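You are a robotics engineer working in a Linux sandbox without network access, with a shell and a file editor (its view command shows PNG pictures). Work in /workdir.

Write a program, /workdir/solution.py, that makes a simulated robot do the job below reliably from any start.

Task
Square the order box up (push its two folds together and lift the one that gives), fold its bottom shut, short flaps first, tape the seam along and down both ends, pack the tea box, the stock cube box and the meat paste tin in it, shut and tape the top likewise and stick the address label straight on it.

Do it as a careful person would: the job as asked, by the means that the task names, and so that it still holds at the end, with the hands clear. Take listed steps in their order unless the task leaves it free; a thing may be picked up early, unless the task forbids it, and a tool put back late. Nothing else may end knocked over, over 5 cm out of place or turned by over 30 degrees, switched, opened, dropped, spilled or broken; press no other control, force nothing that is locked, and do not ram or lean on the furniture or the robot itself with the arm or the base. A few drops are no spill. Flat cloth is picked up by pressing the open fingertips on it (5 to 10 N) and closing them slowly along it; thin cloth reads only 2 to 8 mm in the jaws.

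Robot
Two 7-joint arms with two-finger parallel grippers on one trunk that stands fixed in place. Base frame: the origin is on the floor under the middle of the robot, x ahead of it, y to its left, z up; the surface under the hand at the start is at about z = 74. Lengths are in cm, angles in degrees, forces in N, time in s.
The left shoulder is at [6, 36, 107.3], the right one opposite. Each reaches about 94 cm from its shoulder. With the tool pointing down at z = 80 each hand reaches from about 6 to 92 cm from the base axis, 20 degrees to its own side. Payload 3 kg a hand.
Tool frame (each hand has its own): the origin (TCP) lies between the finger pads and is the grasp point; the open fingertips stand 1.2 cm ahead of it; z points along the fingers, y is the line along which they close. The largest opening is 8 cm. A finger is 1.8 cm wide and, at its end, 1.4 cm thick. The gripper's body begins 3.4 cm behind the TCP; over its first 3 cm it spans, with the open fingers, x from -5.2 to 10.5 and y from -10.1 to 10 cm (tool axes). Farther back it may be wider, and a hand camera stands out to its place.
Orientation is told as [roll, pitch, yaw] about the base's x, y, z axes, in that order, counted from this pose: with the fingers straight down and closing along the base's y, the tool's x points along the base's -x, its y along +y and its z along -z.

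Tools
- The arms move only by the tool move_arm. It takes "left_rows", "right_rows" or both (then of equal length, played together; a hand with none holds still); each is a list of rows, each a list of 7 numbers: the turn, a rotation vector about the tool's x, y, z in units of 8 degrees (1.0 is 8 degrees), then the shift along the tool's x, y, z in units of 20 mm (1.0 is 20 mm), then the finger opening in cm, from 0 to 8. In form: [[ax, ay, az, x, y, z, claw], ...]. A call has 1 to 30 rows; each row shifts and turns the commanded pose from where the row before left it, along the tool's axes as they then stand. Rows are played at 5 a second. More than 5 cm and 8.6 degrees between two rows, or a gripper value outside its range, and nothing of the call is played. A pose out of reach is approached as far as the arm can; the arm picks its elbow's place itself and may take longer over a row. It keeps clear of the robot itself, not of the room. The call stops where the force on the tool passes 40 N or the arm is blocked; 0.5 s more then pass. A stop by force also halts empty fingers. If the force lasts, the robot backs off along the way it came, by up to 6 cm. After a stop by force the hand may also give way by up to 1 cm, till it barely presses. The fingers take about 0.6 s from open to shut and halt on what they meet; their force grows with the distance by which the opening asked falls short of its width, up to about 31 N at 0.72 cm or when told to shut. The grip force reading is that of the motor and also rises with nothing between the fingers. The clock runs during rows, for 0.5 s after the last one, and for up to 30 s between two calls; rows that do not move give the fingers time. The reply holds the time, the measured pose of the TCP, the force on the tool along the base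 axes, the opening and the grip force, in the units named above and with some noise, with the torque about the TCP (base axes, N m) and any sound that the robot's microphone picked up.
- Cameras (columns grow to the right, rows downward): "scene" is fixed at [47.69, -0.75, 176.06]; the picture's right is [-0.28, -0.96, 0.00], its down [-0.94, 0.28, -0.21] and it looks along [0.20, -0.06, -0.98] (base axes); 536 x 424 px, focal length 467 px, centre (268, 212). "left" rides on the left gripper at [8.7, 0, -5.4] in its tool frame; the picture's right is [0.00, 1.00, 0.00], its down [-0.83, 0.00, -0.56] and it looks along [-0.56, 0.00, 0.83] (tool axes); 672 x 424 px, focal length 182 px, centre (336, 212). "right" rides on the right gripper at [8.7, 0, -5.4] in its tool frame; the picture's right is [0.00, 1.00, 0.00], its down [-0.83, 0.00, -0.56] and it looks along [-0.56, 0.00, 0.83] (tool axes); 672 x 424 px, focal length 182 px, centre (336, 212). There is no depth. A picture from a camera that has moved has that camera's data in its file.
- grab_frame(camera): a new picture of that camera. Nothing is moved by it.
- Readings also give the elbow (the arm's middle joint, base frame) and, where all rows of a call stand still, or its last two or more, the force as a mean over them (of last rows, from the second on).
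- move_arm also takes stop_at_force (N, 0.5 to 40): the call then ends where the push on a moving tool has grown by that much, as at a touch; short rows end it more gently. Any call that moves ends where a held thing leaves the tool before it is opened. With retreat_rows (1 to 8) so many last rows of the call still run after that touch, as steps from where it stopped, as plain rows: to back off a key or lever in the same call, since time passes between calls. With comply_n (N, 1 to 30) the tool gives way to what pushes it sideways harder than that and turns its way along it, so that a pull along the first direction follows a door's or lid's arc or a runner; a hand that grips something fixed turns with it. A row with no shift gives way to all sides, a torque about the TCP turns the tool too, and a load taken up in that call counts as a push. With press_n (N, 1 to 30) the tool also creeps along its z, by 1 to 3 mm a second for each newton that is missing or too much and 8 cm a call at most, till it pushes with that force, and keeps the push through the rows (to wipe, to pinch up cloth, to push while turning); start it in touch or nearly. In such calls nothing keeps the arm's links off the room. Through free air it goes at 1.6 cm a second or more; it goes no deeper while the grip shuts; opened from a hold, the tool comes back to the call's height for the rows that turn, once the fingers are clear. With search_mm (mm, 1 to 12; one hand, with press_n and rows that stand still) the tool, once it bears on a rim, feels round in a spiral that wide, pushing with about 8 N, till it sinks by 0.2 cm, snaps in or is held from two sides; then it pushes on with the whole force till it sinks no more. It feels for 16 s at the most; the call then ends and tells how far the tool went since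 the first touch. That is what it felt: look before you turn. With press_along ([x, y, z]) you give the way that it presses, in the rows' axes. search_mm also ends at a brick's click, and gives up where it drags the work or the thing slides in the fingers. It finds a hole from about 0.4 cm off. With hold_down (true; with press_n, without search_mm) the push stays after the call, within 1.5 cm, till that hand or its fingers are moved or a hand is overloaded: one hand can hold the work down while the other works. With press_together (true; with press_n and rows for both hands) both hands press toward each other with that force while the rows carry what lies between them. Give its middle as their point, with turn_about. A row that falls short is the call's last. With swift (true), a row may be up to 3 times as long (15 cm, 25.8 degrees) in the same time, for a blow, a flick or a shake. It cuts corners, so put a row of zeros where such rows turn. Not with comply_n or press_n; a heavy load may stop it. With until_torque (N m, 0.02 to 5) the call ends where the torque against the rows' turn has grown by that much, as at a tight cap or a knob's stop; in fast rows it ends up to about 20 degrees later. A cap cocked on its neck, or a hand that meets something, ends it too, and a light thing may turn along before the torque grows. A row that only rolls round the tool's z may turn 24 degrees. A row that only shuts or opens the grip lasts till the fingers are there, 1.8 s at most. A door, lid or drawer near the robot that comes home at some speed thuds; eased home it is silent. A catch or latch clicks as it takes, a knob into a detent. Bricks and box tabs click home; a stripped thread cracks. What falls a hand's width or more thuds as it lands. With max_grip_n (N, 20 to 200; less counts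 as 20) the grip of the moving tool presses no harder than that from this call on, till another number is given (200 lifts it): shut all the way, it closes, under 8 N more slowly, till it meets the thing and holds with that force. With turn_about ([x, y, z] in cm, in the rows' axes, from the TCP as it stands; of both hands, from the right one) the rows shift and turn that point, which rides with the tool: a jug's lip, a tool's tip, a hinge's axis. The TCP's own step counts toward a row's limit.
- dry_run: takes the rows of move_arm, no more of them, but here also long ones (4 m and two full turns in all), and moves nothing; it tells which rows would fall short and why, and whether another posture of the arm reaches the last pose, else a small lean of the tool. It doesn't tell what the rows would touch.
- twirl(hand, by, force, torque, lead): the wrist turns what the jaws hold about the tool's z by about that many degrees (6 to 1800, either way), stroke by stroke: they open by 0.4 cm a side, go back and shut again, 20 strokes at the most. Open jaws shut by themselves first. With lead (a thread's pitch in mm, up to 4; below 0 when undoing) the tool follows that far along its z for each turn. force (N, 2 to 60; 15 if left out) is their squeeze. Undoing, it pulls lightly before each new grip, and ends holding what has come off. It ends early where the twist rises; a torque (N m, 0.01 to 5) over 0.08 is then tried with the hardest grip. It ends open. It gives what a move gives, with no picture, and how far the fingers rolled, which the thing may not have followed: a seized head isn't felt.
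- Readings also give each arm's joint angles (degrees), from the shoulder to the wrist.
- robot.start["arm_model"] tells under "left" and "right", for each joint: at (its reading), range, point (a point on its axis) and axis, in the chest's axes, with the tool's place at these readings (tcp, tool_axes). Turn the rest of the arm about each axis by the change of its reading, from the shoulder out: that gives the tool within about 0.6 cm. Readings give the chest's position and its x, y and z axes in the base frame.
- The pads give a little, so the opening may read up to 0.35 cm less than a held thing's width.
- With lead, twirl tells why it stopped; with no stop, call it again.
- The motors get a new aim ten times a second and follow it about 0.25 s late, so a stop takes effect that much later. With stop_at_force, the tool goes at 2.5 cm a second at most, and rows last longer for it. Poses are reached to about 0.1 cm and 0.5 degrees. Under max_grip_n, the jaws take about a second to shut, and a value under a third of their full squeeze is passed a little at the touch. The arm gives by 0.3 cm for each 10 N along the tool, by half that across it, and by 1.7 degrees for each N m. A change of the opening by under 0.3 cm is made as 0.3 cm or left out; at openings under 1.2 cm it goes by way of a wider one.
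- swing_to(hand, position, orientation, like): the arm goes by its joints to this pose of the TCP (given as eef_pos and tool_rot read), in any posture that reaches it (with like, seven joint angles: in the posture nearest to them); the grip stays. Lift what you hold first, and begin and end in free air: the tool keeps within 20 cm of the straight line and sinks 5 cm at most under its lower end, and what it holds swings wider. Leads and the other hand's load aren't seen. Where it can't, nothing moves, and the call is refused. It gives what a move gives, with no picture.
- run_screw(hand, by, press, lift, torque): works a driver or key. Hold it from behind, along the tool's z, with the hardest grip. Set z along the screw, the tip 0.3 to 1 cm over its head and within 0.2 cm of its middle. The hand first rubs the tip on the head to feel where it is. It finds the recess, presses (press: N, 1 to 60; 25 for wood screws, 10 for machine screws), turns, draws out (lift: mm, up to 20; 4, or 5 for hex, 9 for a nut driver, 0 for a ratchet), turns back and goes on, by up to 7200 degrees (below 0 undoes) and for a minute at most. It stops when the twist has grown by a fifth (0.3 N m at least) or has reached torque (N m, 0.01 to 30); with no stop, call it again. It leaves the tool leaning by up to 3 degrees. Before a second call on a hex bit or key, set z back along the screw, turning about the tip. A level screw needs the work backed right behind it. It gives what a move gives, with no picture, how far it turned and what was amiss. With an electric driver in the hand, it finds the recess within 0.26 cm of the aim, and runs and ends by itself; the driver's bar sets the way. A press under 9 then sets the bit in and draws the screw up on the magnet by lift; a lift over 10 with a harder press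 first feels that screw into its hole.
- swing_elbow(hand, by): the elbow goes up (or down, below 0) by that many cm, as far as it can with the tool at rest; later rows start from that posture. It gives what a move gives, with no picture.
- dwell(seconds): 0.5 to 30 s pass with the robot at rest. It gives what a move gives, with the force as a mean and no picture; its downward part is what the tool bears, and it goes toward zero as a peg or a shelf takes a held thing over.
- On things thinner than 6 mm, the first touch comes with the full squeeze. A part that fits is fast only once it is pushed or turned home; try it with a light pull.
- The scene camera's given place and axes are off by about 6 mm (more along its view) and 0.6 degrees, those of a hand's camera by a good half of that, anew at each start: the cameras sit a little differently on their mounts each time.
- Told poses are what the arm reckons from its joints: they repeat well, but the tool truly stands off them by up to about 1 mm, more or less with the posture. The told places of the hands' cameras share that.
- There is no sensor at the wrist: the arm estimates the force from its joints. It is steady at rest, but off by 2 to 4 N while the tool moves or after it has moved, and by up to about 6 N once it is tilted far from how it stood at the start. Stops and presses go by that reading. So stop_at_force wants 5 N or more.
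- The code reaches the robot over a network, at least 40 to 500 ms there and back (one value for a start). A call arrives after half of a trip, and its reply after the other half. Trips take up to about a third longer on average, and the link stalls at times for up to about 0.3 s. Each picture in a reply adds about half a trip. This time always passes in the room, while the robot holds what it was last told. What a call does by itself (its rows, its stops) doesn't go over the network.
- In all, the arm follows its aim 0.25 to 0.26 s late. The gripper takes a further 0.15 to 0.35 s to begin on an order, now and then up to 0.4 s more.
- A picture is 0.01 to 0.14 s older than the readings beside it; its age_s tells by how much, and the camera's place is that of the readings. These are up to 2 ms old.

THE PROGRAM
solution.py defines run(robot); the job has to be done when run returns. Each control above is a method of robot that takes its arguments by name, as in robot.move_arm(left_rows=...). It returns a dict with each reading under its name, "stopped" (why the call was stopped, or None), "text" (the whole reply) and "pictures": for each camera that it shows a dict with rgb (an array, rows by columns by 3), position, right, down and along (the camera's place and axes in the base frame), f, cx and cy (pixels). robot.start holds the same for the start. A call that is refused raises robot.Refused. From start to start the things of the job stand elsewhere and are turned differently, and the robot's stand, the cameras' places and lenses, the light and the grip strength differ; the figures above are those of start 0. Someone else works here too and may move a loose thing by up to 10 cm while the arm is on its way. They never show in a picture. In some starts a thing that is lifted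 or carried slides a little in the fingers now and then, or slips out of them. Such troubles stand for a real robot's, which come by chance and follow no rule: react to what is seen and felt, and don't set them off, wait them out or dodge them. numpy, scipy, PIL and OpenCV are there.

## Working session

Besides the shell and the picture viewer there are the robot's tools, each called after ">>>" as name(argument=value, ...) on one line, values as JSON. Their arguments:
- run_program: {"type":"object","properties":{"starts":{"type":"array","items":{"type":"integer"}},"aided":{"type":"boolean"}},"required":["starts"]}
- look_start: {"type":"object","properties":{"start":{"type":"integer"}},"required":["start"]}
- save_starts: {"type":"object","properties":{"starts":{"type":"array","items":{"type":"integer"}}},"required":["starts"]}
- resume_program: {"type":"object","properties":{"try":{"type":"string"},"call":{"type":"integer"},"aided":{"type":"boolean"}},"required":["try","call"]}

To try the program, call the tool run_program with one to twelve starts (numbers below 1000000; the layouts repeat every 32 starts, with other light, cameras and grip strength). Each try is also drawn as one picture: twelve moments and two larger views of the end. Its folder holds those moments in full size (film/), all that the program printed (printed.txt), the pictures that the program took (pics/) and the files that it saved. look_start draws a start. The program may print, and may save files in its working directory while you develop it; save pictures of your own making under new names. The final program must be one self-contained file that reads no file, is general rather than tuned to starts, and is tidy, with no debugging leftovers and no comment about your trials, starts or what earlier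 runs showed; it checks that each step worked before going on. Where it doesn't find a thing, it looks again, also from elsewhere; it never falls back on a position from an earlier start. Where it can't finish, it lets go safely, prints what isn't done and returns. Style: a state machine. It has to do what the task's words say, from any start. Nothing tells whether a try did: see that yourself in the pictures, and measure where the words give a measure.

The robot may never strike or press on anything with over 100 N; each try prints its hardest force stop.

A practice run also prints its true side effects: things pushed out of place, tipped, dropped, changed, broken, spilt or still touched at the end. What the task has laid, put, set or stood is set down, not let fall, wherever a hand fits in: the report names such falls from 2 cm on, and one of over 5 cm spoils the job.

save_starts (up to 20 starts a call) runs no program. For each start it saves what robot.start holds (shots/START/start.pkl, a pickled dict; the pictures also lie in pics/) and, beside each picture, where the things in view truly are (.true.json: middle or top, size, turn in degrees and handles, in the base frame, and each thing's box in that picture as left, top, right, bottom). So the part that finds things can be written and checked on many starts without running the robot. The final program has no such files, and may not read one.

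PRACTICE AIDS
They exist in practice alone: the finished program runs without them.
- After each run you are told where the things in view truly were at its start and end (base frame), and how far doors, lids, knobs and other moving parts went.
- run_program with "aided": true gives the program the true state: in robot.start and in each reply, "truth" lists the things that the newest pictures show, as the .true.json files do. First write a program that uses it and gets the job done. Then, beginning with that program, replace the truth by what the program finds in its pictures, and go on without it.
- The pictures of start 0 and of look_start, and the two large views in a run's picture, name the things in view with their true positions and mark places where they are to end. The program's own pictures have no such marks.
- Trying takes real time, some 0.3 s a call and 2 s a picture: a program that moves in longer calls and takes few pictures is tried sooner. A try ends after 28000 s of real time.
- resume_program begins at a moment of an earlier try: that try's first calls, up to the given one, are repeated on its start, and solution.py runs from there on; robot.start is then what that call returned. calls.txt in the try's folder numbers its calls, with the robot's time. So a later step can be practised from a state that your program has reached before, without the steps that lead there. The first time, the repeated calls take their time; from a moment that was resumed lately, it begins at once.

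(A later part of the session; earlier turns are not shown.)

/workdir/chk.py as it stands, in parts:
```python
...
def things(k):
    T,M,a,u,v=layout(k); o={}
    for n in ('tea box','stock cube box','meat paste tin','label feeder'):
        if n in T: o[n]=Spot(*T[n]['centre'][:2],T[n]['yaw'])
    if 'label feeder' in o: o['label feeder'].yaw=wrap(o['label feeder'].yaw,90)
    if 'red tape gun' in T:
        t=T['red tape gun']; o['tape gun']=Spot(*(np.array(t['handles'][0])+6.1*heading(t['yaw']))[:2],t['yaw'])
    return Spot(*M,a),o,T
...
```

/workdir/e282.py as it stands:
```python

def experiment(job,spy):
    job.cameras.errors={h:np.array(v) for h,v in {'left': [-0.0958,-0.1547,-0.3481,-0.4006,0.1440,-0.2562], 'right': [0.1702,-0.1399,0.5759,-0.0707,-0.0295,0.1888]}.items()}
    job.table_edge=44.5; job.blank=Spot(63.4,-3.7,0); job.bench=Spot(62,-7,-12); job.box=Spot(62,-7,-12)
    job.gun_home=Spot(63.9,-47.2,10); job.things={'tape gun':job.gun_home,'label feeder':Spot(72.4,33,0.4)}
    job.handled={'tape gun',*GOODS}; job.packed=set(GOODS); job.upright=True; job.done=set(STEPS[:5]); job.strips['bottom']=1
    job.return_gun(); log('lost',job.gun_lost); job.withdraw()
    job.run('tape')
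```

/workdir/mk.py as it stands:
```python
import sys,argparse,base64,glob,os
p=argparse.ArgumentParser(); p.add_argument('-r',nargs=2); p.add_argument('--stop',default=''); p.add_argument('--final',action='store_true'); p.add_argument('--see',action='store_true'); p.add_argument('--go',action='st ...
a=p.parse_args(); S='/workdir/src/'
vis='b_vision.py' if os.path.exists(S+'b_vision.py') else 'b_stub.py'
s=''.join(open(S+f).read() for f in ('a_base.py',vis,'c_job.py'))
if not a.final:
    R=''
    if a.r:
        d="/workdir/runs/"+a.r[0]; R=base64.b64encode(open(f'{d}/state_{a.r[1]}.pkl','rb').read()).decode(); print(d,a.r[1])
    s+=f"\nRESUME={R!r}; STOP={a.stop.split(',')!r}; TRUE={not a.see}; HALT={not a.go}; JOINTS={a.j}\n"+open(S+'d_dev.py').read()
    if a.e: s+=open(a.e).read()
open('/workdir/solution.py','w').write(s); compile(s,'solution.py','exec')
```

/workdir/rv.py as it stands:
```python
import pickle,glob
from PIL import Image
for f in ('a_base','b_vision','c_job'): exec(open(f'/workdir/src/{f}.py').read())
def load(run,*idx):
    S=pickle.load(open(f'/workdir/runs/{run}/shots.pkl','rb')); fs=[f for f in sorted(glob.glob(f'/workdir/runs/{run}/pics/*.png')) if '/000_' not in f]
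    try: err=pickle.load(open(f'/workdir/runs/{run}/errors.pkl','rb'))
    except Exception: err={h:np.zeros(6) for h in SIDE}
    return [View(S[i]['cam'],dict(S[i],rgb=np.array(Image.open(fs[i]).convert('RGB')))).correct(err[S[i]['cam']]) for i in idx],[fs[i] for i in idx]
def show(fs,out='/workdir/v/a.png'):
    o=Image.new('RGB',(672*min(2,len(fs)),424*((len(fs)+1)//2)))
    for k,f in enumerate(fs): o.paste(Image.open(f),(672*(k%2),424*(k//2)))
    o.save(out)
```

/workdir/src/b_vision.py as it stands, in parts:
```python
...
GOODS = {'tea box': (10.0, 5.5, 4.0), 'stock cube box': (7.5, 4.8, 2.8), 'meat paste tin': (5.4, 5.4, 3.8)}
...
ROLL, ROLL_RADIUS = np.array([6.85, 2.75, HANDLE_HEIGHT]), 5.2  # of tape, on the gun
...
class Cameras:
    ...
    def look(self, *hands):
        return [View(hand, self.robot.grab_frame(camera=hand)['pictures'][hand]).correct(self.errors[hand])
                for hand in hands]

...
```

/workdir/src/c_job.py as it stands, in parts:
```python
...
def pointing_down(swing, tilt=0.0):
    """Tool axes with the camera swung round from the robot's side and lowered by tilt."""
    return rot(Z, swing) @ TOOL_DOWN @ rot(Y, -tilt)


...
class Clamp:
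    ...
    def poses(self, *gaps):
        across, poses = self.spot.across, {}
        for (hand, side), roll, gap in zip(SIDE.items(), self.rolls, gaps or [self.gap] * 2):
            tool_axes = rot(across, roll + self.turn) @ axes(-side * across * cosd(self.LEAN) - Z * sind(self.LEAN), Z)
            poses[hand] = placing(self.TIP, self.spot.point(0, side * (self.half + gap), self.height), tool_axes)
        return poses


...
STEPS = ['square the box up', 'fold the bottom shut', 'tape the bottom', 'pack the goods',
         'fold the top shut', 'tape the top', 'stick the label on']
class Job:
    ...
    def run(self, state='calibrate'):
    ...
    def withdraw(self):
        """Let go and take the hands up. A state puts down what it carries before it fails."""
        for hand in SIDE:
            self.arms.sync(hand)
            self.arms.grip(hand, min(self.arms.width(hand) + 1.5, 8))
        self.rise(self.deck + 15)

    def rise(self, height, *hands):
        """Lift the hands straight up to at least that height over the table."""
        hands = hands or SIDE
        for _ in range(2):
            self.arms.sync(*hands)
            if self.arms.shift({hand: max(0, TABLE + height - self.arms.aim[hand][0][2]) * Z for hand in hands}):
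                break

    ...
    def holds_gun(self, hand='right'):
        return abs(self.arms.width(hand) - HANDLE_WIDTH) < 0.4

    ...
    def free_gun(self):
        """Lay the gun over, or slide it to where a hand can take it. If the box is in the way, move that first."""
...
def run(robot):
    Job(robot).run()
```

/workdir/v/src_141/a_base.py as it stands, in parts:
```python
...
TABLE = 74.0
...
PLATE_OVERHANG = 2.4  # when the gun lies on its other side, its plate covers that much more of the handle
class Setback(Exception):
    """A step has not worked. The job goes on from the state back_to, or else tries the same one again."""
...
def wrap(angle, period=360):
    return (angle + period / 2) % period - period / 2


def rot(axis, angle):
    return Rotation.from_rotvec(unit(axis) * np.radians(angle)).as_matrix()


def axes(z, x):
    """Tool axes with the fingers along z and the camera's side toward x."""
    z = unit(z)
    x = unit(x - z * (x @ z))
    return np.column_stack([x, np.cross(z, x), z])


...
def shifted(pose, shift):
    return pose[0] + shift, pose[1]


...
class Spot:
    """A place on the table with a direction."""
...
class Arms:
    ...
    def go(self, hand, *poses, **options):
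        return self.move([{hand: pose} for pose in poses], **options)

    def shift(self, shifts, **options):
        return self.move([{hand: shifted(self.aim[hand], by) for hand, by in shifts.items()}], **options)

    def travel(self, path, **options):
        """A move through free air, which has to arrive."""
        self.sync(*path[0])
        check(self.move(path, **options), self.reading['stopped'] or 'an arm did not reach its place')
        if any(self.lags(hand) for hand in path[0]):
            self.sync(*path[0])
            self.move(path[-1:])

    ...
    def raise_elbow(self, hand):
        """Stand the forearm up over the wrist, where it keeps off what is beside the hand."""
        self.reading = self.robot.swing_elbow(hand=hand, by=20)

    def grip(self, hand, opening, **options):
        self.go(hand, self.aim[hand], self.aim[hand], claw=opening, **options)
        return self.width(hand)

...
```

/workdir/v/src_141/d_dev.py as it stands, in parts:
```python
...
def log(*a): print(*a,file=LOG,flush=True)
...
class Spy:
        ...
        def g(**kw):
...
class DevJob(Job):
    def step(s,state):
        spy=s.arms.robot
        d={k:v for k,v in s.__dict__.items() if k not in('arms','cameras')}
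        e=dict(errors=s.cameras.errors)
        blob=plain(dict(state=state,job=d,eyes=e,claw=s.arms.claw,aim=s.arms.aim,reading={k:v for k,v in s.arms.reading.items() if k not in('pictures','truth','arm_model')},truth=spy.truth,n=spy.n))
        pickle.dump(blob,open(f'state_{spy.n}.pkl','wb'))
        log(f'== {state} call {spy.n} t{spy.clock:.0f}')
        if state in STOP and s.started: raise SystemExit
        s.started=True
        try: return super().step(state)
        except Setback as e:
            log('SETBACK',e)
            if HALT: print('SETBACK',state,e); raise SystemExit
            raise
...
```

View /workdir/runs/145_start282/film.png

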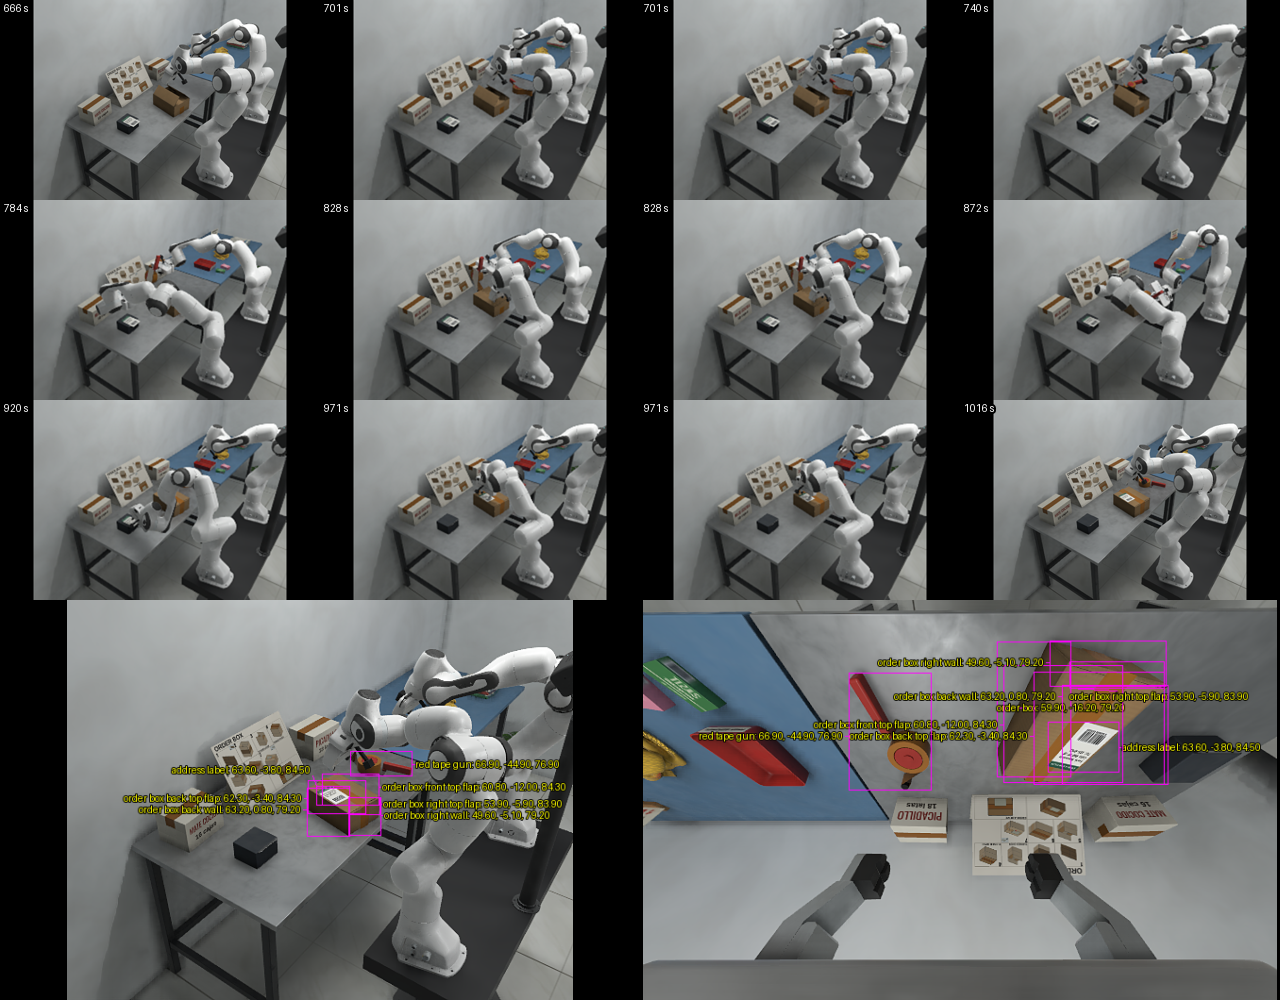

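```bash
cd /workdir && sed -n 354,366p runs/144_start282/calls.txt; head -5 runs/145_start282/calls.txt
sed -e "s/    job.return_gun(); log('lost',job.gun_lost); job.withdraw()/    job.gun_lost=Spot(60,-37.4,0); job.cameras.look('right'); t=spy.truth.get('red tape gun'); log('GUN',t)\n    if t and t['centre'][2]<80: return/" e282.py > e282b.py; cat e282b.py | tail -5; python mk.py --go --see -e e282b.py
```

```text
354 662.0 s move_arm
355 663.4 s move_arm
356 666.0 s move_arm
357 670.6 s move_arm
358 672.1 s move_arm
359 672.9 s move_arm
360 673.9 s move_arm
361 675.1 s move_arm
362 676.0 s move_arm
363 679.8 s move_arm
364 679.9 s grab_frame
365 680.1 s grab_frame
366 683.3 s move_arm
1 1.9 s move_arm
2 2.0 s grab_frame
3 2.2 s grab_frame
4 4.3 s move_arm
5 4.5 s grab_frame
    job.gun_home=Spot(63.9,-47.2,10); job.things={'tape gun':job.gun_home,'label feeder':Spot(72.4,33,0.4)}
    job.handled={'tape gun',*GOODS}; job.packed=set(GOODS); job.upright=True; job.done=set(STEPS[:5]); job.strips['bottom']=1
    job.gun_lost=Spot(60,-37.4,0); job.cameras.look('right'); t=spy.truth.get('red tape gun'); log('GUN',t)
    if t and t['centre'][2]<80: return
    job.run('tape')
```

>>> resume_program(try="143_start282", call=363, aided=true)

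```text
start 282: the program ran to its end; ended at 681 s after 1 calls; force stops 0; side effects: none; picture: runs/146_start282/film.png
truly, at the start (base frame, cm): order box middle [63.5, 4.5, 74.2], turned -90.0 degrees; tea box middle [56.4, 26.5, 76.0], turned -145.0 degrees; order box inside top [59.0, 4.5, 82.8], turned -90.0 degrees; stock cube box middle [66.0, -31.5, 75.4], turned -4.0 degrees; meat paste tin middle [56.0, -29.0, 75.9], turned -40.0 degrees; address label middle [69.5, 33.0, 81.5], turned -90.0 degrees; order box back bottom flap middle [54.1, -12.5, 75.2], turned to 0.0 degrees (shut 90.0, open 0.0); order box back wall middle [63.5, -12.5, 75.2], turned to 178.0 degrees (shut 90.0, open 0.0); order box left bottom flap middle [54.5, 8.0, 74.9], turned to 0.0 degrees (shut 90.0, open 0.0); label feeder middle [72.1, 33.0, 77.7], turned -90.0 degrees; red tape gun middle [66.9, -45.1, 76.9], turned 10.0 degrees; order box left wall middle [63.5, 8.0, 74.9], turned to 2.0 degrees (shut 90.0, open 0.0); order box back top flap middle [72.9, -12.5, 75.2], turned to 0.0 degrees (shut 90.0, open 0.0); order box front bottom flap middle [54.1, 4.5, 74.2], turned to 0.0 degrees (shut 90.0, open 0.0); order box left top flap middle [72.5, 8.0, 74.9], turned to 0.0 degrees (shut 90.0, open 0.0); order box front top flap middle [72.9, 4.5, 74.2], turned to 0.0 degrees (shut 90.0, open 0.0)
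truly, at the end (base frame, cm): order box middle [60.2, -16.3, 79.2], turned 167.0 degrees; tea box middle [63.2, -11.1, 76.6], turned 77.0 degrees; meat paste tin middle [64.4, -2.5, 76.4], turned -2.0 degrees; address label middle [69.5, 33.0, 81.5], turned -90.0 degrees; order box back top flap middle [63.0, -2.1, 87.5], turned to 42.8 degrees (shut 90.0, open 0.0); order box front top flap middle [60.9, -13.3, 87.4], turned to 44.9 degrees (shut 90.0, open 0.0); order box right top flap middle [54.3, -6.0, 84.1], turned to 88.1 degrees (shut 90.0, open 0.0); red tape gun middle [59.0, -35.3, 78.9], turned 171.0 degrees; order box right wall middle [50.0, -5.1, 79.2], turned to 88.6 degrees (shut 90.0, open 0.0); order box back wall middle [63.6, 0.7, 79.2], turned to 91.4 degrees (shut 90.0, open 0.0); order box left top flap middle [69.6, -9.6, 83.3], turned to 98.8 degrees (shut 90.0, open 0.0)
truly, parts that move: order box back bottom flap turns from 90 (shut) to 0 (open) degrees: 0 at the start, 0 to 0 on the way, 0 at the end; order box back wall turns from 90 (shut) to 0 (open) degrees: 178 at the start, 91.4 to 178 on the way, 91.4 at the end; order box left bottom flap turns from 90 (shut) to 0 (open) degrees: 0 at the start, 0 to 89.8 on the way, 89.8 at the end; order box left wall turns from 90 (shut) to 0 (open) degrees: 2 at the start, 2 to 88.6 on the way, 88.6 at the end; order box back top flap turns from 90 (shut) to 0 (open) degrees: 0 at the start, 0 to 42.8 on the way, 42.8 at the end; order box front bottom flap turns from 90 (shut) to 0 (open) degrees: 0 at the start, 0 to 90.1 on the way, 90.1 at the end; order box left top flap turns from 90 (shut) to 0 (open) degrees: 0 at the start, 0 to 98.8 on the way, 98.8 at the end; order box front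 top flap turns from 90 (shut) to 0 (open) degrees: 0 at the start, 0 to 44.9 on the way, 44.9 at the end
```

>>> resume_program(try="144_start282", call=365, aided=true)

```text
start 282: the program ran to its end; ended at 681 s after 1 calls; force stops 0; side effects: none; picture: runs/147_start282/film.png
truly, at the start (base frame, cm): order box middle [63.5, 4.5, 74.2], turned -90.0 degrees; tea box middle [56.4, 26.5, 76.0], turned -145.0 degrees; order box inside top [59.0, 4.5, 82.8], turned -90.0 degrees; stock cube box middle [66.0, -31.5, 75.4], turned -4.0 degrees; meat paste tin middle [56.0, -29.0, 75.9], turned -40.0 degrees; address label middle [69.5, 33.0, 81.5], turned -90.0 degrees; order box back bottom flap middle [54.1, -12.5, 75.2], turned to 0.0 degrees (shut 90.0, open 0.0); order box back wall middle [63.5, -12.5, 75.2], turned to 178.0 degrees (shut 90.0, open 0.0); order box left bottom flap middle [54.5, 8.0, 74.9], turned to 0.0 degrees (shut 90.0, open 0.0); label feeder middle [72.1, 33.0, 77.7], turned -90.0 degrees; red tape gun middle [66.9, -45.1, 76.9], turned 10.0 degrees; order box left wall middle [63.5, 8.0, 74.9], turned to 2.0 degrees (shut 90.0, open 0.0); order box back top flap middle [72.9, -12.5, 75.2], turned to 0.0 degrees (shut 90.0, open 0.0); order box front bottom flap middle [54.1, 4.5, 74.2], turned to 0.0 degrees (shut 90.0, open 0.0); order box left top flap middle [72.5, 8.0, 74.9], turned to 0.0 degrees (shut 90.0, open 0.0); order box front top flap middle [72.9, 4.5, 74.2], turned to 0.0 degrees (shut 90.0, open 0.0)
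truly, at the end (base frame, cm): order box middle [60.2, -16.3, 79.2], turned 167.0 degrees; tea box middle [63.2, -11.1, 76.6], turned 77.0 degrees; meat paste tin middle [64.4, -2.5, 76.4], turned -2.0 degrees; address label middle [69.5, 33.0, 81.5], turned -90.0 degrees; order box back top flap middle [63.0, -2.1, 87.5], turned to 42.8 degrees (shut 90.0, open 0.0); order box front top flap middle [60.9, -13.3, 87.4], turned to 44.9 degrees (shut 90.0, open 0.0); order box right top flap middle [54.3, -6.0, 84.1], turned to 88.1 degrees (shut 90.0, open 0.0); red tape gun middle [59.0, -35.3, 78.9], turned 171.0 degrees; order box right wall middle [50.0, -5.1, 79.2], turned to 88.6 degrees (shut 90.0, open 0.0); order box back wall middle [63.6, 0.7, 79.2], turned to 91.4 degrees (shut 90.0, open 0.0); order box left top flap middle [69.6, -9.6, 83.3], turned to 98.8 degrees (shut 90.0, open 0.0)
truly, parts that move: order box back bottom flap turns from 90 (shut) to 0 (open) degrees: 0 at the start, 0 to 0 on the way, 0 at the end; order box back wall turns from 90 (shut) to 0 (open) degrees: 178 at the start, 91.4 to 178 on the way, 91.4 at the end; order box left bottom flap turns from 90 (shut) to 0 (open) degrees: 0 at the start, 0 to 89.8 on the way, 89.8 at the end; order box left wall turns from 90 (shut) to 0 (open) degrees: 2 at the start, 2 to 88.6 on the way, 88.6 at the end; order box back top flap turns from 90 (shut) to 0 (open) degrees: 0 at the start, 0 to 42.8 on the way, 42.8 at the end; order box front bottom flap turns from 90 (shut) to 0 (open) degrees: 0 at the start, 0 to 90.1 on the way, 90.1 at the end; order box left top flap turns from 90 (shut) to 0 (open) degrees: 0 at the start, 0 to 98.8 on the way, 98.8 at the end; order box front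 top flap turns from 90 (shut) to 0 (open) degrees: 0 at the start, 0 to 44.9 on the way, 44.9 at the end
```

```bash
cd /workdir; cat > t27.py <<'E'
from rv import *
class J(Job):
    def __init__(s):
        s.upright=True; s.table_edge=44.5; s.bench=Spot(62,-7,-12); s.box=Spot(62,-7,-12); s.misses=Counter()
    def topple(s,hand,poses): print('topple',hand,np.round(poses[0][0],1),np.round(poses[-1][0],1)); s.fin=True
    def drag(s,name,shift): print('drag',shift); g=s.things[name]; s.things[name]=replace(g,x=g.x+shift[0],y=g.y+shift[1])
    def draw_box(s,b): print('box to',b); s.box=b
for gun in (Spot(69.6,-28.2,-76.8,True,27),Spot(66,-38,104,True,27),Spot(69.6,-28.2,-76.8,True,4)):
    j=J(); j.things={'tape gun':gun,'label feeder':Spot(72.4,33,0.4)}; j.fin=False; print(gun)
    for _ in range(4):
        if not j.fin: j.free_gun()
E
python t27.py; sed -n 410,420p runs/145_start282/calls.txt; grep -n "def go" -A22 src/a_base.py | head -60; grep -n "def axes" -A6 src/a_base.py; grep -n "def placing" -A4 src/a_base.py
```

```text
Spot(x=69.6, y=-28.2, yaw=-76.8, fallen=True, pitch=27)
topple right [ 69.9 -29.6  82.9] [ 63.7 -31.1  82.7]
Spot(x=66, y=-38, yaw=104, fallen=True, pitch=27)
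topple right [ 65.6 -36.6  82.9] [ 59.4 -38.1  82.7]
Spot(x=69.6, y=-28.2, yaw=-76.8, fallen=True, pitch=4)
drag [ 0. -4.  0.]
topple right [ 69.7 -32.4  83.2] [ 63.2 -33.9  82.9]
410 754.6 s move_arm
411 754.7 s grab_frame
412 758.0 s move_arm
413 761.0 s move_arm
414 762.5 s move_arm
415 766.3 s move_arm
416 771.5 s move_arm
417 773.9 s move_arm
418 776.0 s move_arm
419 778.4 s move_arm
420 778.5 s grab_frame
222:    def go(self, hand, *poses, **options):
223-        return self.move([{hand: pose} for pose in poses], **options)
224-
225-    def shift(self, shifts, **options):
226-        return self.move([{hand: shifted(self.aim[hand], by) for hand, by in shifts.items()}], **options)
227-
228-    def travel(self, path, **options):
229-        """A move through free air, which has to arrive."""
230-        self.sync(*path[0])
231-        check(self.move(path, **options), self.reading['stopped'] or 'an arm did not reach its place')
232-        if any(self.lags(hand) for hand in path[0]):
233-            self.sync(*path[0])
234-            self.move(path[-1:])
235-
236-    def lags(self, hand):
237-        (position, tool_axes), aim = self.pose(hand), self.aim[hand]
238-        return np.linalg.norm(position - aim[0]) > 0.25 or np.linalg.norm(turn_between(tool_axes, aim[1])) > 0.015
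239-
240-    def swing(self, hand, pose):
241-        """Go to a pose by the joints, into the plain posture."""
242-        self.reading = self.robot.swing_to(hand=hand, position=pose[0].tolist(),
243-                                           orientation=roll_pitch_yaw(pose[1] @ TOOL_DOWN), like=PLAIN_POSTURE)
244-        self.sync(hand)
85:def axes(z, x):
86-    """Tool axes with the fingers along z and the camera's side toward x."""
87-    z = unit(z)
88-    x = unit(x - z * (x @ z))
89-    return np.column_stack([x, np.cross(z, x), z])
90-
91-
92:def placing(tool_point, point, tool_axes):
93-    """The pose that brings a point of the tool to a point of the room."""
94-    return point - tool_axes @ np.asarray(tool_point, float), tool_axes
95-
96-
```

```bash
cd /workdir && cat > e27.py <<'E'

def experiment(job,spy):
    job.cameras.errors={h:np.array(v) for h,v in {'left': [-0.0958,-0.1547,-0.3481,-0.4006,0.1440,-0.2562], 'right': [0.1702,-0.1399,0.5759,-0.0707,-0.0295,0.1888]}.items()}
    job.table_edge=44.5; job.blank=Spot(63.4,-3.7,0); job.bench=Spot(62,-7,-12); job.box=Spot(62,-7.6,-13)
    job.gun_home=Spot(63.9,-47.2,10); job.things={'tape gun':job.gun_home,'label feeder':Spot(72.4,33,0.4)}
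    job.handled={'tape gun',*GOODS}; job.packed=set(GOODS); job.upright=True; job.done=set(STEPS[:5]); job.strips['bottom']=1
    arms=job.arms; arms.claw['right']=0
    if not job.holds_gun(): log('no gun'); return
    turn=rot(Z,104)@rot(Y,27)@rot(X,-90); axle=np.array([70,-37,TABLE+5.2])
    pose=(axle+turn@(np.array([0,0,2.9])-ROLL),turn@axes(-Z,-X))
    arms.go('right',shifted(pose,14*Z),step=2.5,turn=6); arms.raise_elbow('right')
    arms.go('right',shifted(pose,2*Z),step=1.5)
    arms.go('right',shifted(pose,-0.1*Z),step=0.3,stop_at_force=7)
    arms.grip('right',2.6); arms.grip('right',5)
    arms.shift({'right':-9*pose[1][:,2]+1*Z},step=1)
    job.gun_lost=Spot(*arms.pose('right')[0][:2],0); job.withdraw()
    job.cameras.look('left'); t=spy.truth.get('red tape gun'); log('GUN',t)
    if t and t['centre'][2]<78: return
    job.run('tape')
E
python mk.py --go --see -j -e e27.py
```

```text
(no output)
```

>>> resume_program(try="145_start282", call=415, aided=true)

```text
start 282: the program ran to its end; ended at 767 s after 0 calls; force stops 0; side effects: none; picture: runs/148_start282/film.png
truly, at the start (base frame, cm): order box middle [63.5, 4.5, 74.2], turned -90.0 degrees; tea box middle [56.4, 26.5, 76.0], turned -145.0 degrees; order box inside top [59.0, 4.5, 82.8], turned -90.0 degrees; stock cube box middle [66.0, -31.5, 75.4], turned -4.0 degrees; meat paste tin middle [56.0, -29.0, 75.9], turned -40.0 degrees; address label middle [69.5, 33.0, 81.5], turned -90.0 degrees; order box back bottom flap middle [54.1, -12.5, 75.2], turned to 0.0 degrees (shut 90.0, open 0.0); order box back wall middle [63.5, -12.5, 75.2], turned to 178.0 degrees (shut 90.0, open 0.0); order box left bottom flap middle [54.5, 8.0, 74.9], turned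 to 0.0 degrees (shut 90.0, open 0.0); label feeder middle [72.1, 33.0, 77.7], turned -90.0 degrees; red tape gun middle [66.9, -45.1, 76.9], turned 10.0 degrees; order box left wall middle [63.5, 8.0, 74.9], turned to 2.0 degrees (shut 90.0, open 0.0); order box back top flap middle [72.9, -12.5, 75.2], turned to 0.0 degrees (shut 90.0, open 0.0); order box front bottom flap middle [54.1, 4.5, 74.2], turned to 0.0 degrees (shut 90.0, open 0.0); order box left top flap middle [72.5, 8.0, 74.9], turned to 0.0 degrees (shut 90.0, open 0.0); order box front top flap middle [72.9, 4.5, 74.2], turned to 0.0 degrees (shut 90.0, open 0.0)
truly, at the end (base frame, cm): order box middle [60.7, -15.5, 79.2], turned 170.0 degrees; tea box middle [63.4, -10.6, 76.6], turned 79.0 degrees; address label middle [69.5, 33.0, 81.5], turned -90.0 degrees; red tape gun middle [56.2, -43.2, 76.7], turned 101.0 degrees; order box front top flap middle [61.3, -12.5, 87.4], turned to 44.8 degrees (shut 90.0, open 0.0); order box back top flap middle [62.9, -1.2, 87.5], turned to 42.6 degrees (shut 90.0, open 0.0); order box right top flap middle [54.4, -5.4, 84.1], turned to 88.1 degrees (shut 90.0, open 0.0); order box left top flap middle [69.9, -8.4, 83.3], turned to 98.6 degrees (shut 90.0, open 0.0); order box right wall middle [50.1, -4.7, 79.2], turned to 88.6 degrees (shut 90.0, open 0.0); order box back wall middle [63.5, 1.7, 79.2], turned to 91.4 degrees (shut 90.0, open 0.0); order box left bottom flap middle [69.8, -8.4, 74.5], turned to 89.8 degrees (shut 90.0, open 0.0)
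truly, parts that move: order box back bottom flap turns from 90 (shut) to 0 (open) degrees: 0 at the start, 0 to 0 on the way, 0 at the end; order box back wall turns from 90 (shut) to 0 (open) degrees: 178 at the start, 91.4 to 178 on the way, 91.4 at the end; order box left bottom flap turns from 90 (shut) to 0 (open) degrees: 0 at the start, 0 to 89.8 on the way, 89.8 at the end; order box left wall turns from 90 (shut) to 0 (open) degrees: 2 at the start, 2 to 88.6 on the way, 88.6 at the end; order box back top flap turns from 90 (shut) to 0 (open) degrees: 0 at the start, 0 to 42.8 on the way, 42.6 at the end; order box front bottom flap turns from 90 (shut) to 0 (open) degrees: 0 at the start, 0 to 90.1 on the way, 90.1 at the end; order box left top flap turns from 90 (shut) to 0 (open) degrees: 0 at the start, 0 to 98.8 on the way, 98.6 at the end; order box front top flap turns from 90 (shut) to 0 (open) degrees: 0 at the start, 0 to 44.9 on the way, 44.8 at the end
```

```bash
cd /workdir && cat > e27.py <<'E'

def experiment(job,spy):
    job.cameras.errors={h:np.array(v) for h,v in {'left': [-0.0958,-0.1547,-0.3481,-0.4006,0.1440,-0.2562], 'right': [0.1702,-0.1399,0.5759,-0.0707,-0.0295,0.1888]}.items()}
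    job.table_edge=44.5; job.blank=Spot(63.4,-3.7,0); job.bench=Spot(62,-7,-12); job.box=Spot(62,-7.6,-13)
    job.gun_home=Spot(63.9,-47.2,10); job.things={'tape gun':job.gun_home,'label feeder':Spot(72.4,33,0.4)}
    job.handled={'tape gun',*GOODS}; job.packed=set(GOODS); job.upright=True; job.done=set(STEPS[:5]); job.strips['bottom']=1
    arms=job.arms; present=job.present_gun; tries=[0]
    def stage():
        fallen=job.things['tape gun'].fallen; tries[0]+=1
        if tries[0]>3: job.present_gun=present; return present()
        turn=rot(Z,-76 if fallen else 104)@rot(Y,27)@rot(X,-90); axle=np.array([70,-38,TABLE+5.2])
        pose=(axle+turn@(np.array([-PLATE_OVERHANG*fallen,0,2.9])-ROLL),turn@axes(Z if fallen else -Z,-X))
        log('STAGE',fallen)
        arms.travel([{'right':shifted(pose,16*Z)}],step=2.5,turn=6); arms.raise_elbow('right')
        arms.travel([{'right':shifted(pose,2*Z)}],step=1.5)
        arms.go('right',shifted(pose,-0.1*Z),step=0.3,stop_at_force=7)
        arms.grip('right',2.6); arms.grip('right',5)
        arms.shift({'right':-9*pose[1][:,2]+1*Z},step=1)
        job.rise(26,'right'); arms.grip('right',0)
        job.cameras.look('left'); t=spy.truth.get('red tape gun'); log('GUN',t)
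        if t and 80.5<t['centre'][2]<82.3: job.present_gun=present
        raise Setback('staged')
    job.present_gun=stage
    job.withdraw(); job.run('tape')
E
sed -i "s/d={k:v for k,v in s.__dict__.items() if k not in('arms','cameras')}/d={k:v for k,v in s.__dict__.items() if k not in('arms','cameras','present_gun')}/" src/d_dev.py
python mk.py --go --see -j -e e27.py
```

```text
(no output)
```

>>> resume_program(try="145_start282", call=415, aided=true)

```text
start 282: the program ran to its end; ended at 1241 s after 253 calls; force stops 0; side effects: none; picture: runs/149_start282/film.png
truly, at the start (base frame, cm): order box middle [63.5, 4.5, 74.2], turned -90.0 degrees; tea box middle [56.4, 26.5, 76.0], turned -145.0 degrees; order box inside top [59.0, 4.5, 82.8], turned -90.0 degrees; stock cube box middle [66.0, -31.5, 75.4], turned -4.0 degrees; meat paste tin middle [56.0, -29.0, 75.9], turned -40.0 degrees; address label middle [69.5, 33.0, 81.5], turned -90.0 degrees; order box back bottom flap middle [54.1, -12.5, 75.2], turned to 0.0 degrees (shut 90.0, open 0.0); order box back wall middle [63.5, -12.5, 75.2], turned to 178.0 degrees (shut 90.0, open 0.0); order box left bottom flap middle [54.5, 8.0, 74.9], turned to 0.0 degrees (shut 90.0, open 0.0); label feeder middle [72.1, 33.0, 77.7], turned -90.0 degrees; red tape gun middle [66.9, -45.1, 76.9], turned 10.0 degrees; order box left wall middle [63.5, 8.0, 74.9], turned to 2.0 degrees (shut 90.0, open 0.0); order box back top flap middle [72.9, -12.5, 75.2], turned to 0.0 degrees (shut 90.0, open 0.0); order box front bottom flap middle [54.1, 4.5, 74.2], turned to 0.0 degrees (shut 90.0, open 0.0); order box left top flap middle [72.5, 8.0, 74.9], turned to 0.0 degrees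 (shut 90.0, open 0.0); order box front top flap middle [72.9, 4.5, 74.2], turned to 0.0 degrees (shut 90.0, open 0.0)
truly, at the end (base frame, cm): order box middle [60.5, -15.2, 79.2], turned 170.0 degrees; address label middle [63.6, -2.8, 84.5], turned -101.0 degrees; order box front top flap middle [61.2, -11.0, 84.3], turned to 90.2 degrees (shut 90.0, open 0.0); order box right top flap middle [54.0, -5.2, 83.9], turned to 90.0 degrees (shut 90.0, open 0.0); order box back top flap middle [62.3, -2.3, 84.3], turned to 90.3 degrees (shut 90.0, open 0.0); order box back wall middle [63.0, 1.9, 79.2], turned to 91.4 degrees (shut 90.0, open 0.0); order box right wall middle [49.7, -4.6, 79.2], turned to 88.6 degrees (shut 90.0, open 0.0); red tape gun middle [67.1, -44.9, 76.9], turned 10.0 degrees
truly, parts that move: order box back bottom flap turns from 90 (shut) to 0 (open) degrees: 0 at the start, 0 to 90.1 on the way, 90.1 at the end; order box back wall turns from 90 (shut) to 0 (open) degrees: 178 at the start, 91.4 to 178 on the way, 91.4 at the end; order box left bottom flap turns from 90 (shut) to 0 (open) degrees: 0 at the start, 0 to 89.8 on the way, 89.7 at the end; order box left wall turns from 90 (shut) to 0 (open) degrees: 2 at the start, 2 to 88.6 on the way, 88.6 at the end; order box back top flap turns from 90 (shut) to 0 (open) degrees: 0 at the start, 0 to 90.4 on the way, 90.3 at the end; order box front bottom flap turns from 90 (shut) to 0 (open) degrees: 0 at the start, 0 to 90.1 on the way, 90 at the end; order box left top flap turns from 90 (shut) to 0 (open) degrees: 0 at the start, 0 to 98.6 on the way, 98.5 at the end; order box front top flap turns from 90 (shut) to 0 (open) degrees: 0 at the start, 0 to 90.4 on the way, 90.2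 at the end
tape: staged
tape: the tape gun did not lie where the right hand could take it
The order is packed, taped and labelled.
```

```bash
cd /workdir; grep -E "STAGE|GUN|DROPPED|THING|SETBACK|==|TAPE|LABEL|BOX" runs/149_start282/log.txt | cut -c1-210; awk '/DROPPED/{f=1} f&&/^[0-9]+ t/{print; n++} n>14{exit}' runs/149_start282/log.txt | cut -c1-150
```

```text
== tape call 3 t770
   THING p0 tape gun None [0.23,0.2][0.64,0.79]  ([56.2, -43.3, 76.7], 101.0, 176)
   THING p2 tape gun [54.7,-46.4,100.9,1.0] [0.0,0.46][0.0,0.88] err[0.4,0.1,-0.1] ([56.0, -43.3, 76.7], 101.0, 176)
   THING p4 tape gun None [0.26,0.17][0.54,0.78]  ([55.9, -43.4, 76.7], 101.0, 175)
   THING p6 tape gun [54.5,-46.6,100.6,1.0] [0.0,0.46][0.0,0.86] err[0.4,-0.1,-0.4] ([55.7, -43.4, 76.8], 101.0, 174)
   BOX p8 long flaps ajar -> long flaps ajar[62.2,-6.7,-11.1] [0.87,0.73][0.57,0.35][0.48,0.68] err[0.0,0.2,-0.7] btf43 fbf90 ftf45 lbf90 ltf99 lw89 rtf88 ([60.7, -15.5, 79.2], 170.0, 90)
   THING p10 tape gun [54.4,-46.8,100.6,1.0] [0.95] err[0.3,0.1,0.6] ([55.6, -43.6, 76.7], 100.0, 176)
   THING p11 tape gun [54.3,-46.9,100.3,1.0] [0.91] err[0.2,0.0,0.3] ([55.5, -43.6, 76.7], 100.0, 175)
STAGE True
GUN {'name': 'red tape gun', 'centre': [73.9, -32.1, 81.7], 'size': [30.7, 12.5, 5.8], 'yaw': -51.0, 'tilt': 90, 'foot_top_z': [69.4, 94.0], 'handles': [[69.1, -26.1, 87.3]]}
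SETBACK staged
== tape call 41 t832
   THING p13 tape gun None [0.27,0.0][0.34,0.0]  ([73.9, -32.1, 81.7], -51.0, 90)
   THING p15 tape gun None [0.5,0.0][0.59,0.0]  ([73.9, -32.1, 81.7], -51.0, 90)
   THING p17 tape gun None [0.25,0.06][0.0,0.0]  ([73.9, -32.1, 81.7], -51.0, 90)
   THING p19 tape gun None [0.43,0.13][0.61,0.4]  ([73.9, -32.1, 81.7], -51.0, 90)
   THING p21 tape gun None [0.58,0.0][0.62,0.0]  ([73.9, -32.1, 81.7], -51.0, 90)
   THING p23 tape gun None [0.0,0.59][0.38,0.65]  ([73.9, -32.1, 81.7], -51.0, 90)
   DROPPED p25 [75.3,-34.3,-50.5,27.0] [0.04, 0.05, 0.05, 0.04, 0.21, 0.22, 0.6, 0.59, 0.15, 0.13, 0.13, 0.14, 0.12, 0.11] ([73.9, -32.1, 81.7], -51.0, 90, [[69.1, -26.1, 87.3]])
   BOX p37 long flaps ajar -> long flaps ajar[62.2,-6.8,-11.2] [0.88,0.77][0.56,0.37][0.48,0.71] err[0.0,0.1,-0.8] bbf90 btf43 fbf90 ftf45 lbf90 ltf99 lw89 rtf88 ([60.7, -15.5, 79.2], 170.0, 90)
SETBACK the tape gun did not lie where the right hand could take it
== tape call 94 t946
   DROPPED p39 [63.5,-41.7,-15.9] [0.65, 0.65, 0.18, 0.18, 0.07, 0.06, 0.06, 0.06, 0.1, 0.11, 0.19, 0.2, 0.29, 0.28] ([67.2, -41.0, 76.9], -16.0, 0, [[57.8, -40.1, 76.9]])
   BOX p51 long flaps ajar -> long flaps ajar[62.2,-6.8,-11.0] [0.91,0.75][0.57,0.32][0.48,0.71] err[0.1,0.2,-0.6] bbf90 btf43 fbf90 ftf45 lbf90 ltf99 lw89 rtf88 ([60.7, -15.5, 79.2], 170.0, 90)
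   THING p53 tape gun [63.7,-41.7,-15.8] [0.99] err[-0.0,0.1,0.2] ([67.2, -41.0, 76.9], -16.0, 0)
   THING p54 tape gun [63.6,-41.7,-15.7] [0.91] err[-0.1,0.1,0.3] ([67.2, -41.0, 76.9], -16.0, 0)
== inspect_tape call 171 t1123
   THING p56 tape gun [64.1,-47.0,10.3] [0.97,0.98][0.47,0.75] err[-0.0,0.3,0.3] ([67.1, -44.9, 76.9], 10.0, 0)
   BOX p58 shut -> shut[62.2,-6.7,-11.4] [0.85,0.85][0.78,0.83] err[0.0,0.2,-1.0] bbf90 btf90 fbf90 ftf90 lbf90 ltf99 lw89 rtf90 ([60.7, -15.5, 79.2], 170.0, 90)
   TAPE p60 True
== tidy_gun call 183 t1137
   THING p63 tape gun [64.2,-47.0,10.2] [0.98,1.0][0.81,0.44] err[0.0,0.3,0.2] ([67.1, -44.9, 76.9], 10.0, 0)
== take_label call 186 t1139
   BOX p65 shut -> shut[62.1,-6.8,-11.8] [0.86,0.74] err[0.0,0.1,-1.4] bbf90 btf90 fbf90 ftf90 lbf90 ltf99 lw89 rtf90 ([60.7, -15.5, 79.2], 170.0, 90)
   LABEL p67 [69.4,33.0,0.2] [1.0,0.97] err[-0.1,0.0,0.2] ([69.5, 33.0, 81.5], -90.0, 0)
   LABEL p69 [69.3,33.0,-0.1] [1.0] err[-0.2,-0.0,-0.1] ([69.5, 33.0, 81.5], -90.0, 0)
== lay_label call 200 t1162
== smooth_label call 213 t1190
   BOX p70 shut -> shut[62.1,-6.4,-10.2] [0.86,0.76] err[-0.0,0.4,0.6] bbf90 btf90 fbf90 ftf90 lbf90 ltf99 lw89 rtf90 ([60.7, -15.3, 79.2], 170.0, 90)
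   LABEL p72 [63.6,-2.7,-11.4] [1.0,1.0] err[-0.3,0.1,0.6] ([63.9, -2.8, 84.6], -102.0, 0)
   BOX p74 shut -> shut[61.8,-6.4,-10.4] [0.87,0.81] err[-0.2,0.4,0.0] bbf90 btf90 fbf90 ftf90 lbf90 ltf98 lw89 rtf90 ([60.5, -15.2, 79.2], 170.0, 90)
   LABEL p76 [63.3,-2.6,-11.1] [1.0,1.0] err[-0.3,0.1,-0.1] ([63.6, -2.8, 84.5], -101.0, 0)
78 t912 l[49.0,15.3,39.1] F[0,-1,0] w7.96[-0.2,-20.0,-0.2] q[-13,-30,38,140,14,47,16] r[49.0,-28.8,39.1] F[0,3,2] w8.00[0.0,-19.9,0.2] q[-129,40,144,1
82 t923 l[42.2,58.0,40.0] F[0,0,0] w7.96[0.0,-0.1,-0.2] q[-27,-24,-4,134,-2,71,-30]  
83 t926 r[75.2,-37.6,26.7] F[1,2,-1] w8.00[0.1,21.7,-50.2] q[-6,41,0,67,15,88,42]  
85 t928 r[78.0,-37.6,16.4] F[4,3,0] w8.00[0.1,21.7,-50.7] q[-6,53,0,60,15,83,41]  
86 t932 r[76.1,-35.3,8.9] F[1,3,2] w8.00[0.0,21.8,-50.7] q[-4,54,1,71,16,72,40]  
87 t934 r[76.0,-35.4,8.9] F[3,3,1] w5.42 g19[0.1,21.7,-50.8] q[-4,53,1,71,16,71,40]  
88 t937 r[71.1,-39.5,8.7] F[0,1,-4] w5.40 g19[41.7,16.5,-36.5] q[-29,41,20,104,49,44,-9]  
89 t939 r[71.2,-39.5,8.7] F[0,0,0] w8.00[42.3,16.3,-36.3] q[-29,41,20,104,49,44,-10]  
90 t941 r[69.8,-43.5,13.0] F[-1,2,-2] w8.00[42.2,16.3,-36.3] q[-32,35,19,106,48,49,-9]  
91 t942 r[69.8,-43.5,23.6] F[1,2,-1] w8.00[42.1,16.3,-36.4] q[-33,24,18,107,46,58,-1]  
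92 t944 l[42.1,58.0,40.0] F[1,0,1] w7.96[0.0,-0.1,-0.2] q[-27,-24,-4,134,-2,71,-30]  
93 t945 r[69.8,-43.4,23.6] F[0,2,-1] w8.00[42.2,16.4,-36.3] q[-33,24,18,107,46,58,-2]  
94 t946 l[42.2,58.0,40.0] F[2,0,1] w7.96[0.0,-0.1,-0.2] q[-27,-24,-4,134,-2,71,-30] r[69.8,-43.4,25.6] F[0,2,-1] w8.00[42.2,16.4,-36.3] q[-33,22,18,10
95 t949 l[50.0,20.1,29.0] F[0,3,-1] w7.96[0.0,-39.8,-0.2] q[-21,-26,48,161,14,1,16] r[50.1,-28.0,29.1] F[-2,0,0] w8.00[-0.1,-39.7,0.0] q[-18,-25,41,16
98 t952 l[61.9,34.0,29.9] F[0,1,-1] w7.96[0.0,-5.3,25.4] q[-46,2,49,123,-6,51,32] r[62.0,-42.0,30.0] F[0,0,0] w8.00[0.1,-5.1,-25.1] q[-68,5,63,122,-7,
```

View /workdir/runs/149_start282/film.png

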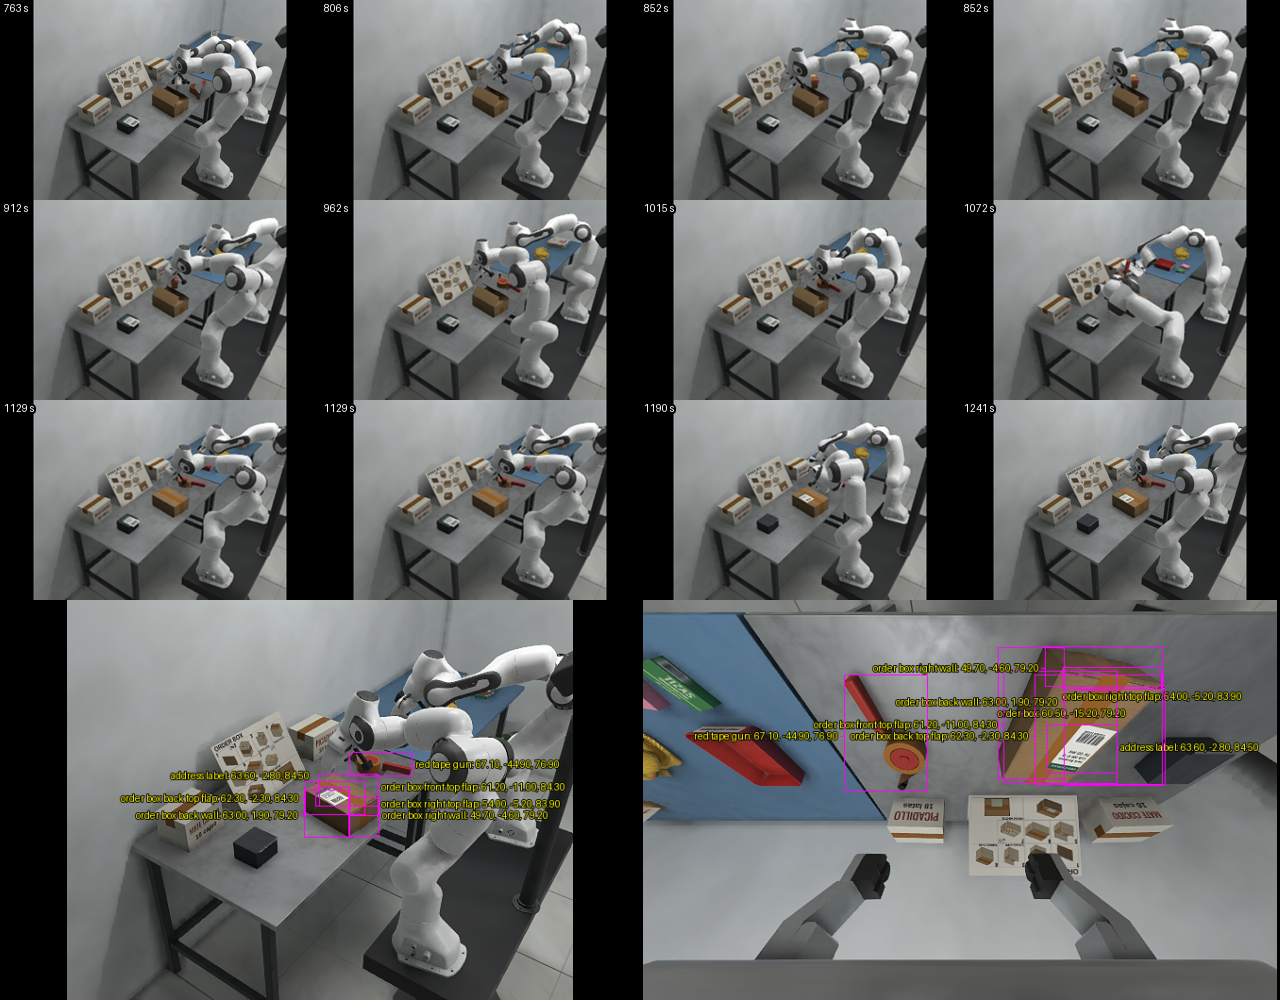

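```bash
cd /workdir; python - <<'E'
s=open('e27.py').read()
s=s.replace("""        if t and 80.5<t['centre'][2]<82.3: job.present_gun=present
""","""        if t and 80.5<t['centre'][2]<82.3:
            arms.grip('right',1.2)
            for h in (11.3,9.6,8.2,6.5):
                if t['tilt']!=90 or t['handles'][0][2]<TABLE+h: continue
                p=np.array([*t['handles'][0][:2],TABLE]); R=pointing_down(wrap(t['yaw'],180))
                arms.travel([{'right':(p+24*Z,R)}]); arms.go('right',(p+(t['handles'][0][2]-TABLE+3.5)*Z,R),step=2)
                arms.go('right',(p+(h+2.3)*Z,R),step=0.25,stop_at_force=10); job.cameras.look('left'); log('PRESSED',h,spy.truth['red tape gun'])
                arms.shift({'right':3*Z},step=0.25); job.rise(24,'right'); job.cameras.look('left'); t=spy.truth['red tape gun']; log('GUN',t)
            raise SystemExit
""")
open('e4.py','w').write(s)
E
python mk.py --go --see -e e4.py
```

```text
(no output)
```

>>> resume_program(try="145_start282", call=415, aided=true)

```text
start 282: the program ran to its end; ended at 860 s after 50 calls; force stops 0; side effects: none; picture: runs/150_start282/film.png
truly, at the start (base frame, cm): order box middle [63.5, 4.5, 74.2], turned -90.0 degrees; tea box middle [56.4, 26.5, 76.0], turned -145.0 degrees; order box inside top [59.0, 4.5, 82.8], turned -90.0 degrees; stock cube box middle [66.0, -31.5, 75.4], turned -4.0 degrees; meat paste tin middle [56.0, -29.0, 75.9], turned -40.0 degrees; address label middle [69.5, 33.0, 81.5], turned -90.0 degrees; order box back bottom flap middle [54.1, -12.5, 75.2], turned to 0.0 degrees (shut 90.0, open 0.0); order box back wall middle [63.5, -12.5, 75.2], turned to 178.0 degrees (shut 90.0, open 0.0); order box left bottom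 flap middle [54.5, 8.0, 74.9], turned to 0.0 degrees (shut 90.0, open 0.0); label feeder middle [72.1, 33.0, 77.7], turned -90.0 degrees; red tape gun middle [66.9, -45.1, 76.9], turned 10.0 degrees; order box left wall middle [63.5, 8.0, 74.9], turned to 2.0 degrees (shut 90.0, open 0.0); order box back top flap middle [72.9, -12.5, 75.2], turned to 0.0 degrees (shut 90.0, open 0.0); order box front bottom flap middle [54.1, 4.5, 74.2], turned to 0.0 degrees (shut 90.0, open 0.0); order box left top flap middle [72.5, 8.0, 74.9], turned to 0.0 degrees (shut 90.0, open 0.0); order box front top flap middle [72.9, 4.5, 74.2], turned to 0.0 degrees (shut 90.0, open 0.0)
truly, at the end (base frame, cm): order box middle [60.7, -15.5, 79.2], turned 170.0 degrees; tea box middle [63.4, -10.6, 76.6], turned 79.0 degrees; address label middle [69.5, 33.0, 81.5], turned -90.0 degrees; red tape gun middle [69.6, -25.9, 78.9], turned -34.0 degrees; order box back top flap middle [62.9, -1.2, 87.5], turned to 42.6 degrees (shut 90.0, open 0.0); order box right top flap middle [54.4, -5.4, 84.1], turned to 88.1 degrees (shut 90.0, open 0.0); order box front top flap middle [61.3, -12.5, 87.4], turned to 44.7 degrees (shut 90.0, open 0.0); order box right wall middle [50.1, -4.7, 79.2], turned to 88.6 degrees (shut 90.0, open 0.0); order box back wall middle [63.5, 1.7, 79.2], turned to 91.4 degrees (shut 90.0, open 0.0); order box left top flap middle [69.9, -8.4, 83.3], turned to 98.6 degrees (shut 90.0, open 0.0); tin case middle [102.5, -45.0, 80.5], turned -93.0 degrees; order box left wall middle [74.1, -9.1, 79.2], turned to 88.6 degrees (shut 90.0, open 0.0)
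truly, parts that move: order box back bottom flap turns from 90 (shut) to 0 (open) degrees: 0 at the start, 0 to 0 on the way, 0 at the end; order box back wall turns from 90 (shut) to 0 (open) degrees: 178 at the start, 91.4 to 178 on the way, 91.4 at the end; order box left bottom flap turns from 90 (shut) to 0 (open) degrees: 0 at the start, 0 to 89.8 on the way, 89.8 at the end; order box left wall turns from 90 (shut) to 0 (open) degrees: 2 at the start, 2 to 88.6 on the way, 88.6 at the end; order box back top flap turns from 90 (shut) to 0 (open) degrees: 0 at the start, 0 to 42.6 on the way, 42.6 at the end; order box front bottom flap turns from 90 (shut) to 0 (open) degrees: 0 at the start, 0 to 90.1 on the way, 90.1 at the end; order box left top flap turns from 90 (shut) to 0 (open) degrees: 0 at the start, 0 to 98.6 on the way, 98.6 at the end; order box front top flap turns from 90 (shut) to 0 (open) degrees: 0 at the start, 0 to 44.8 on the way, 44.7 at the end
```

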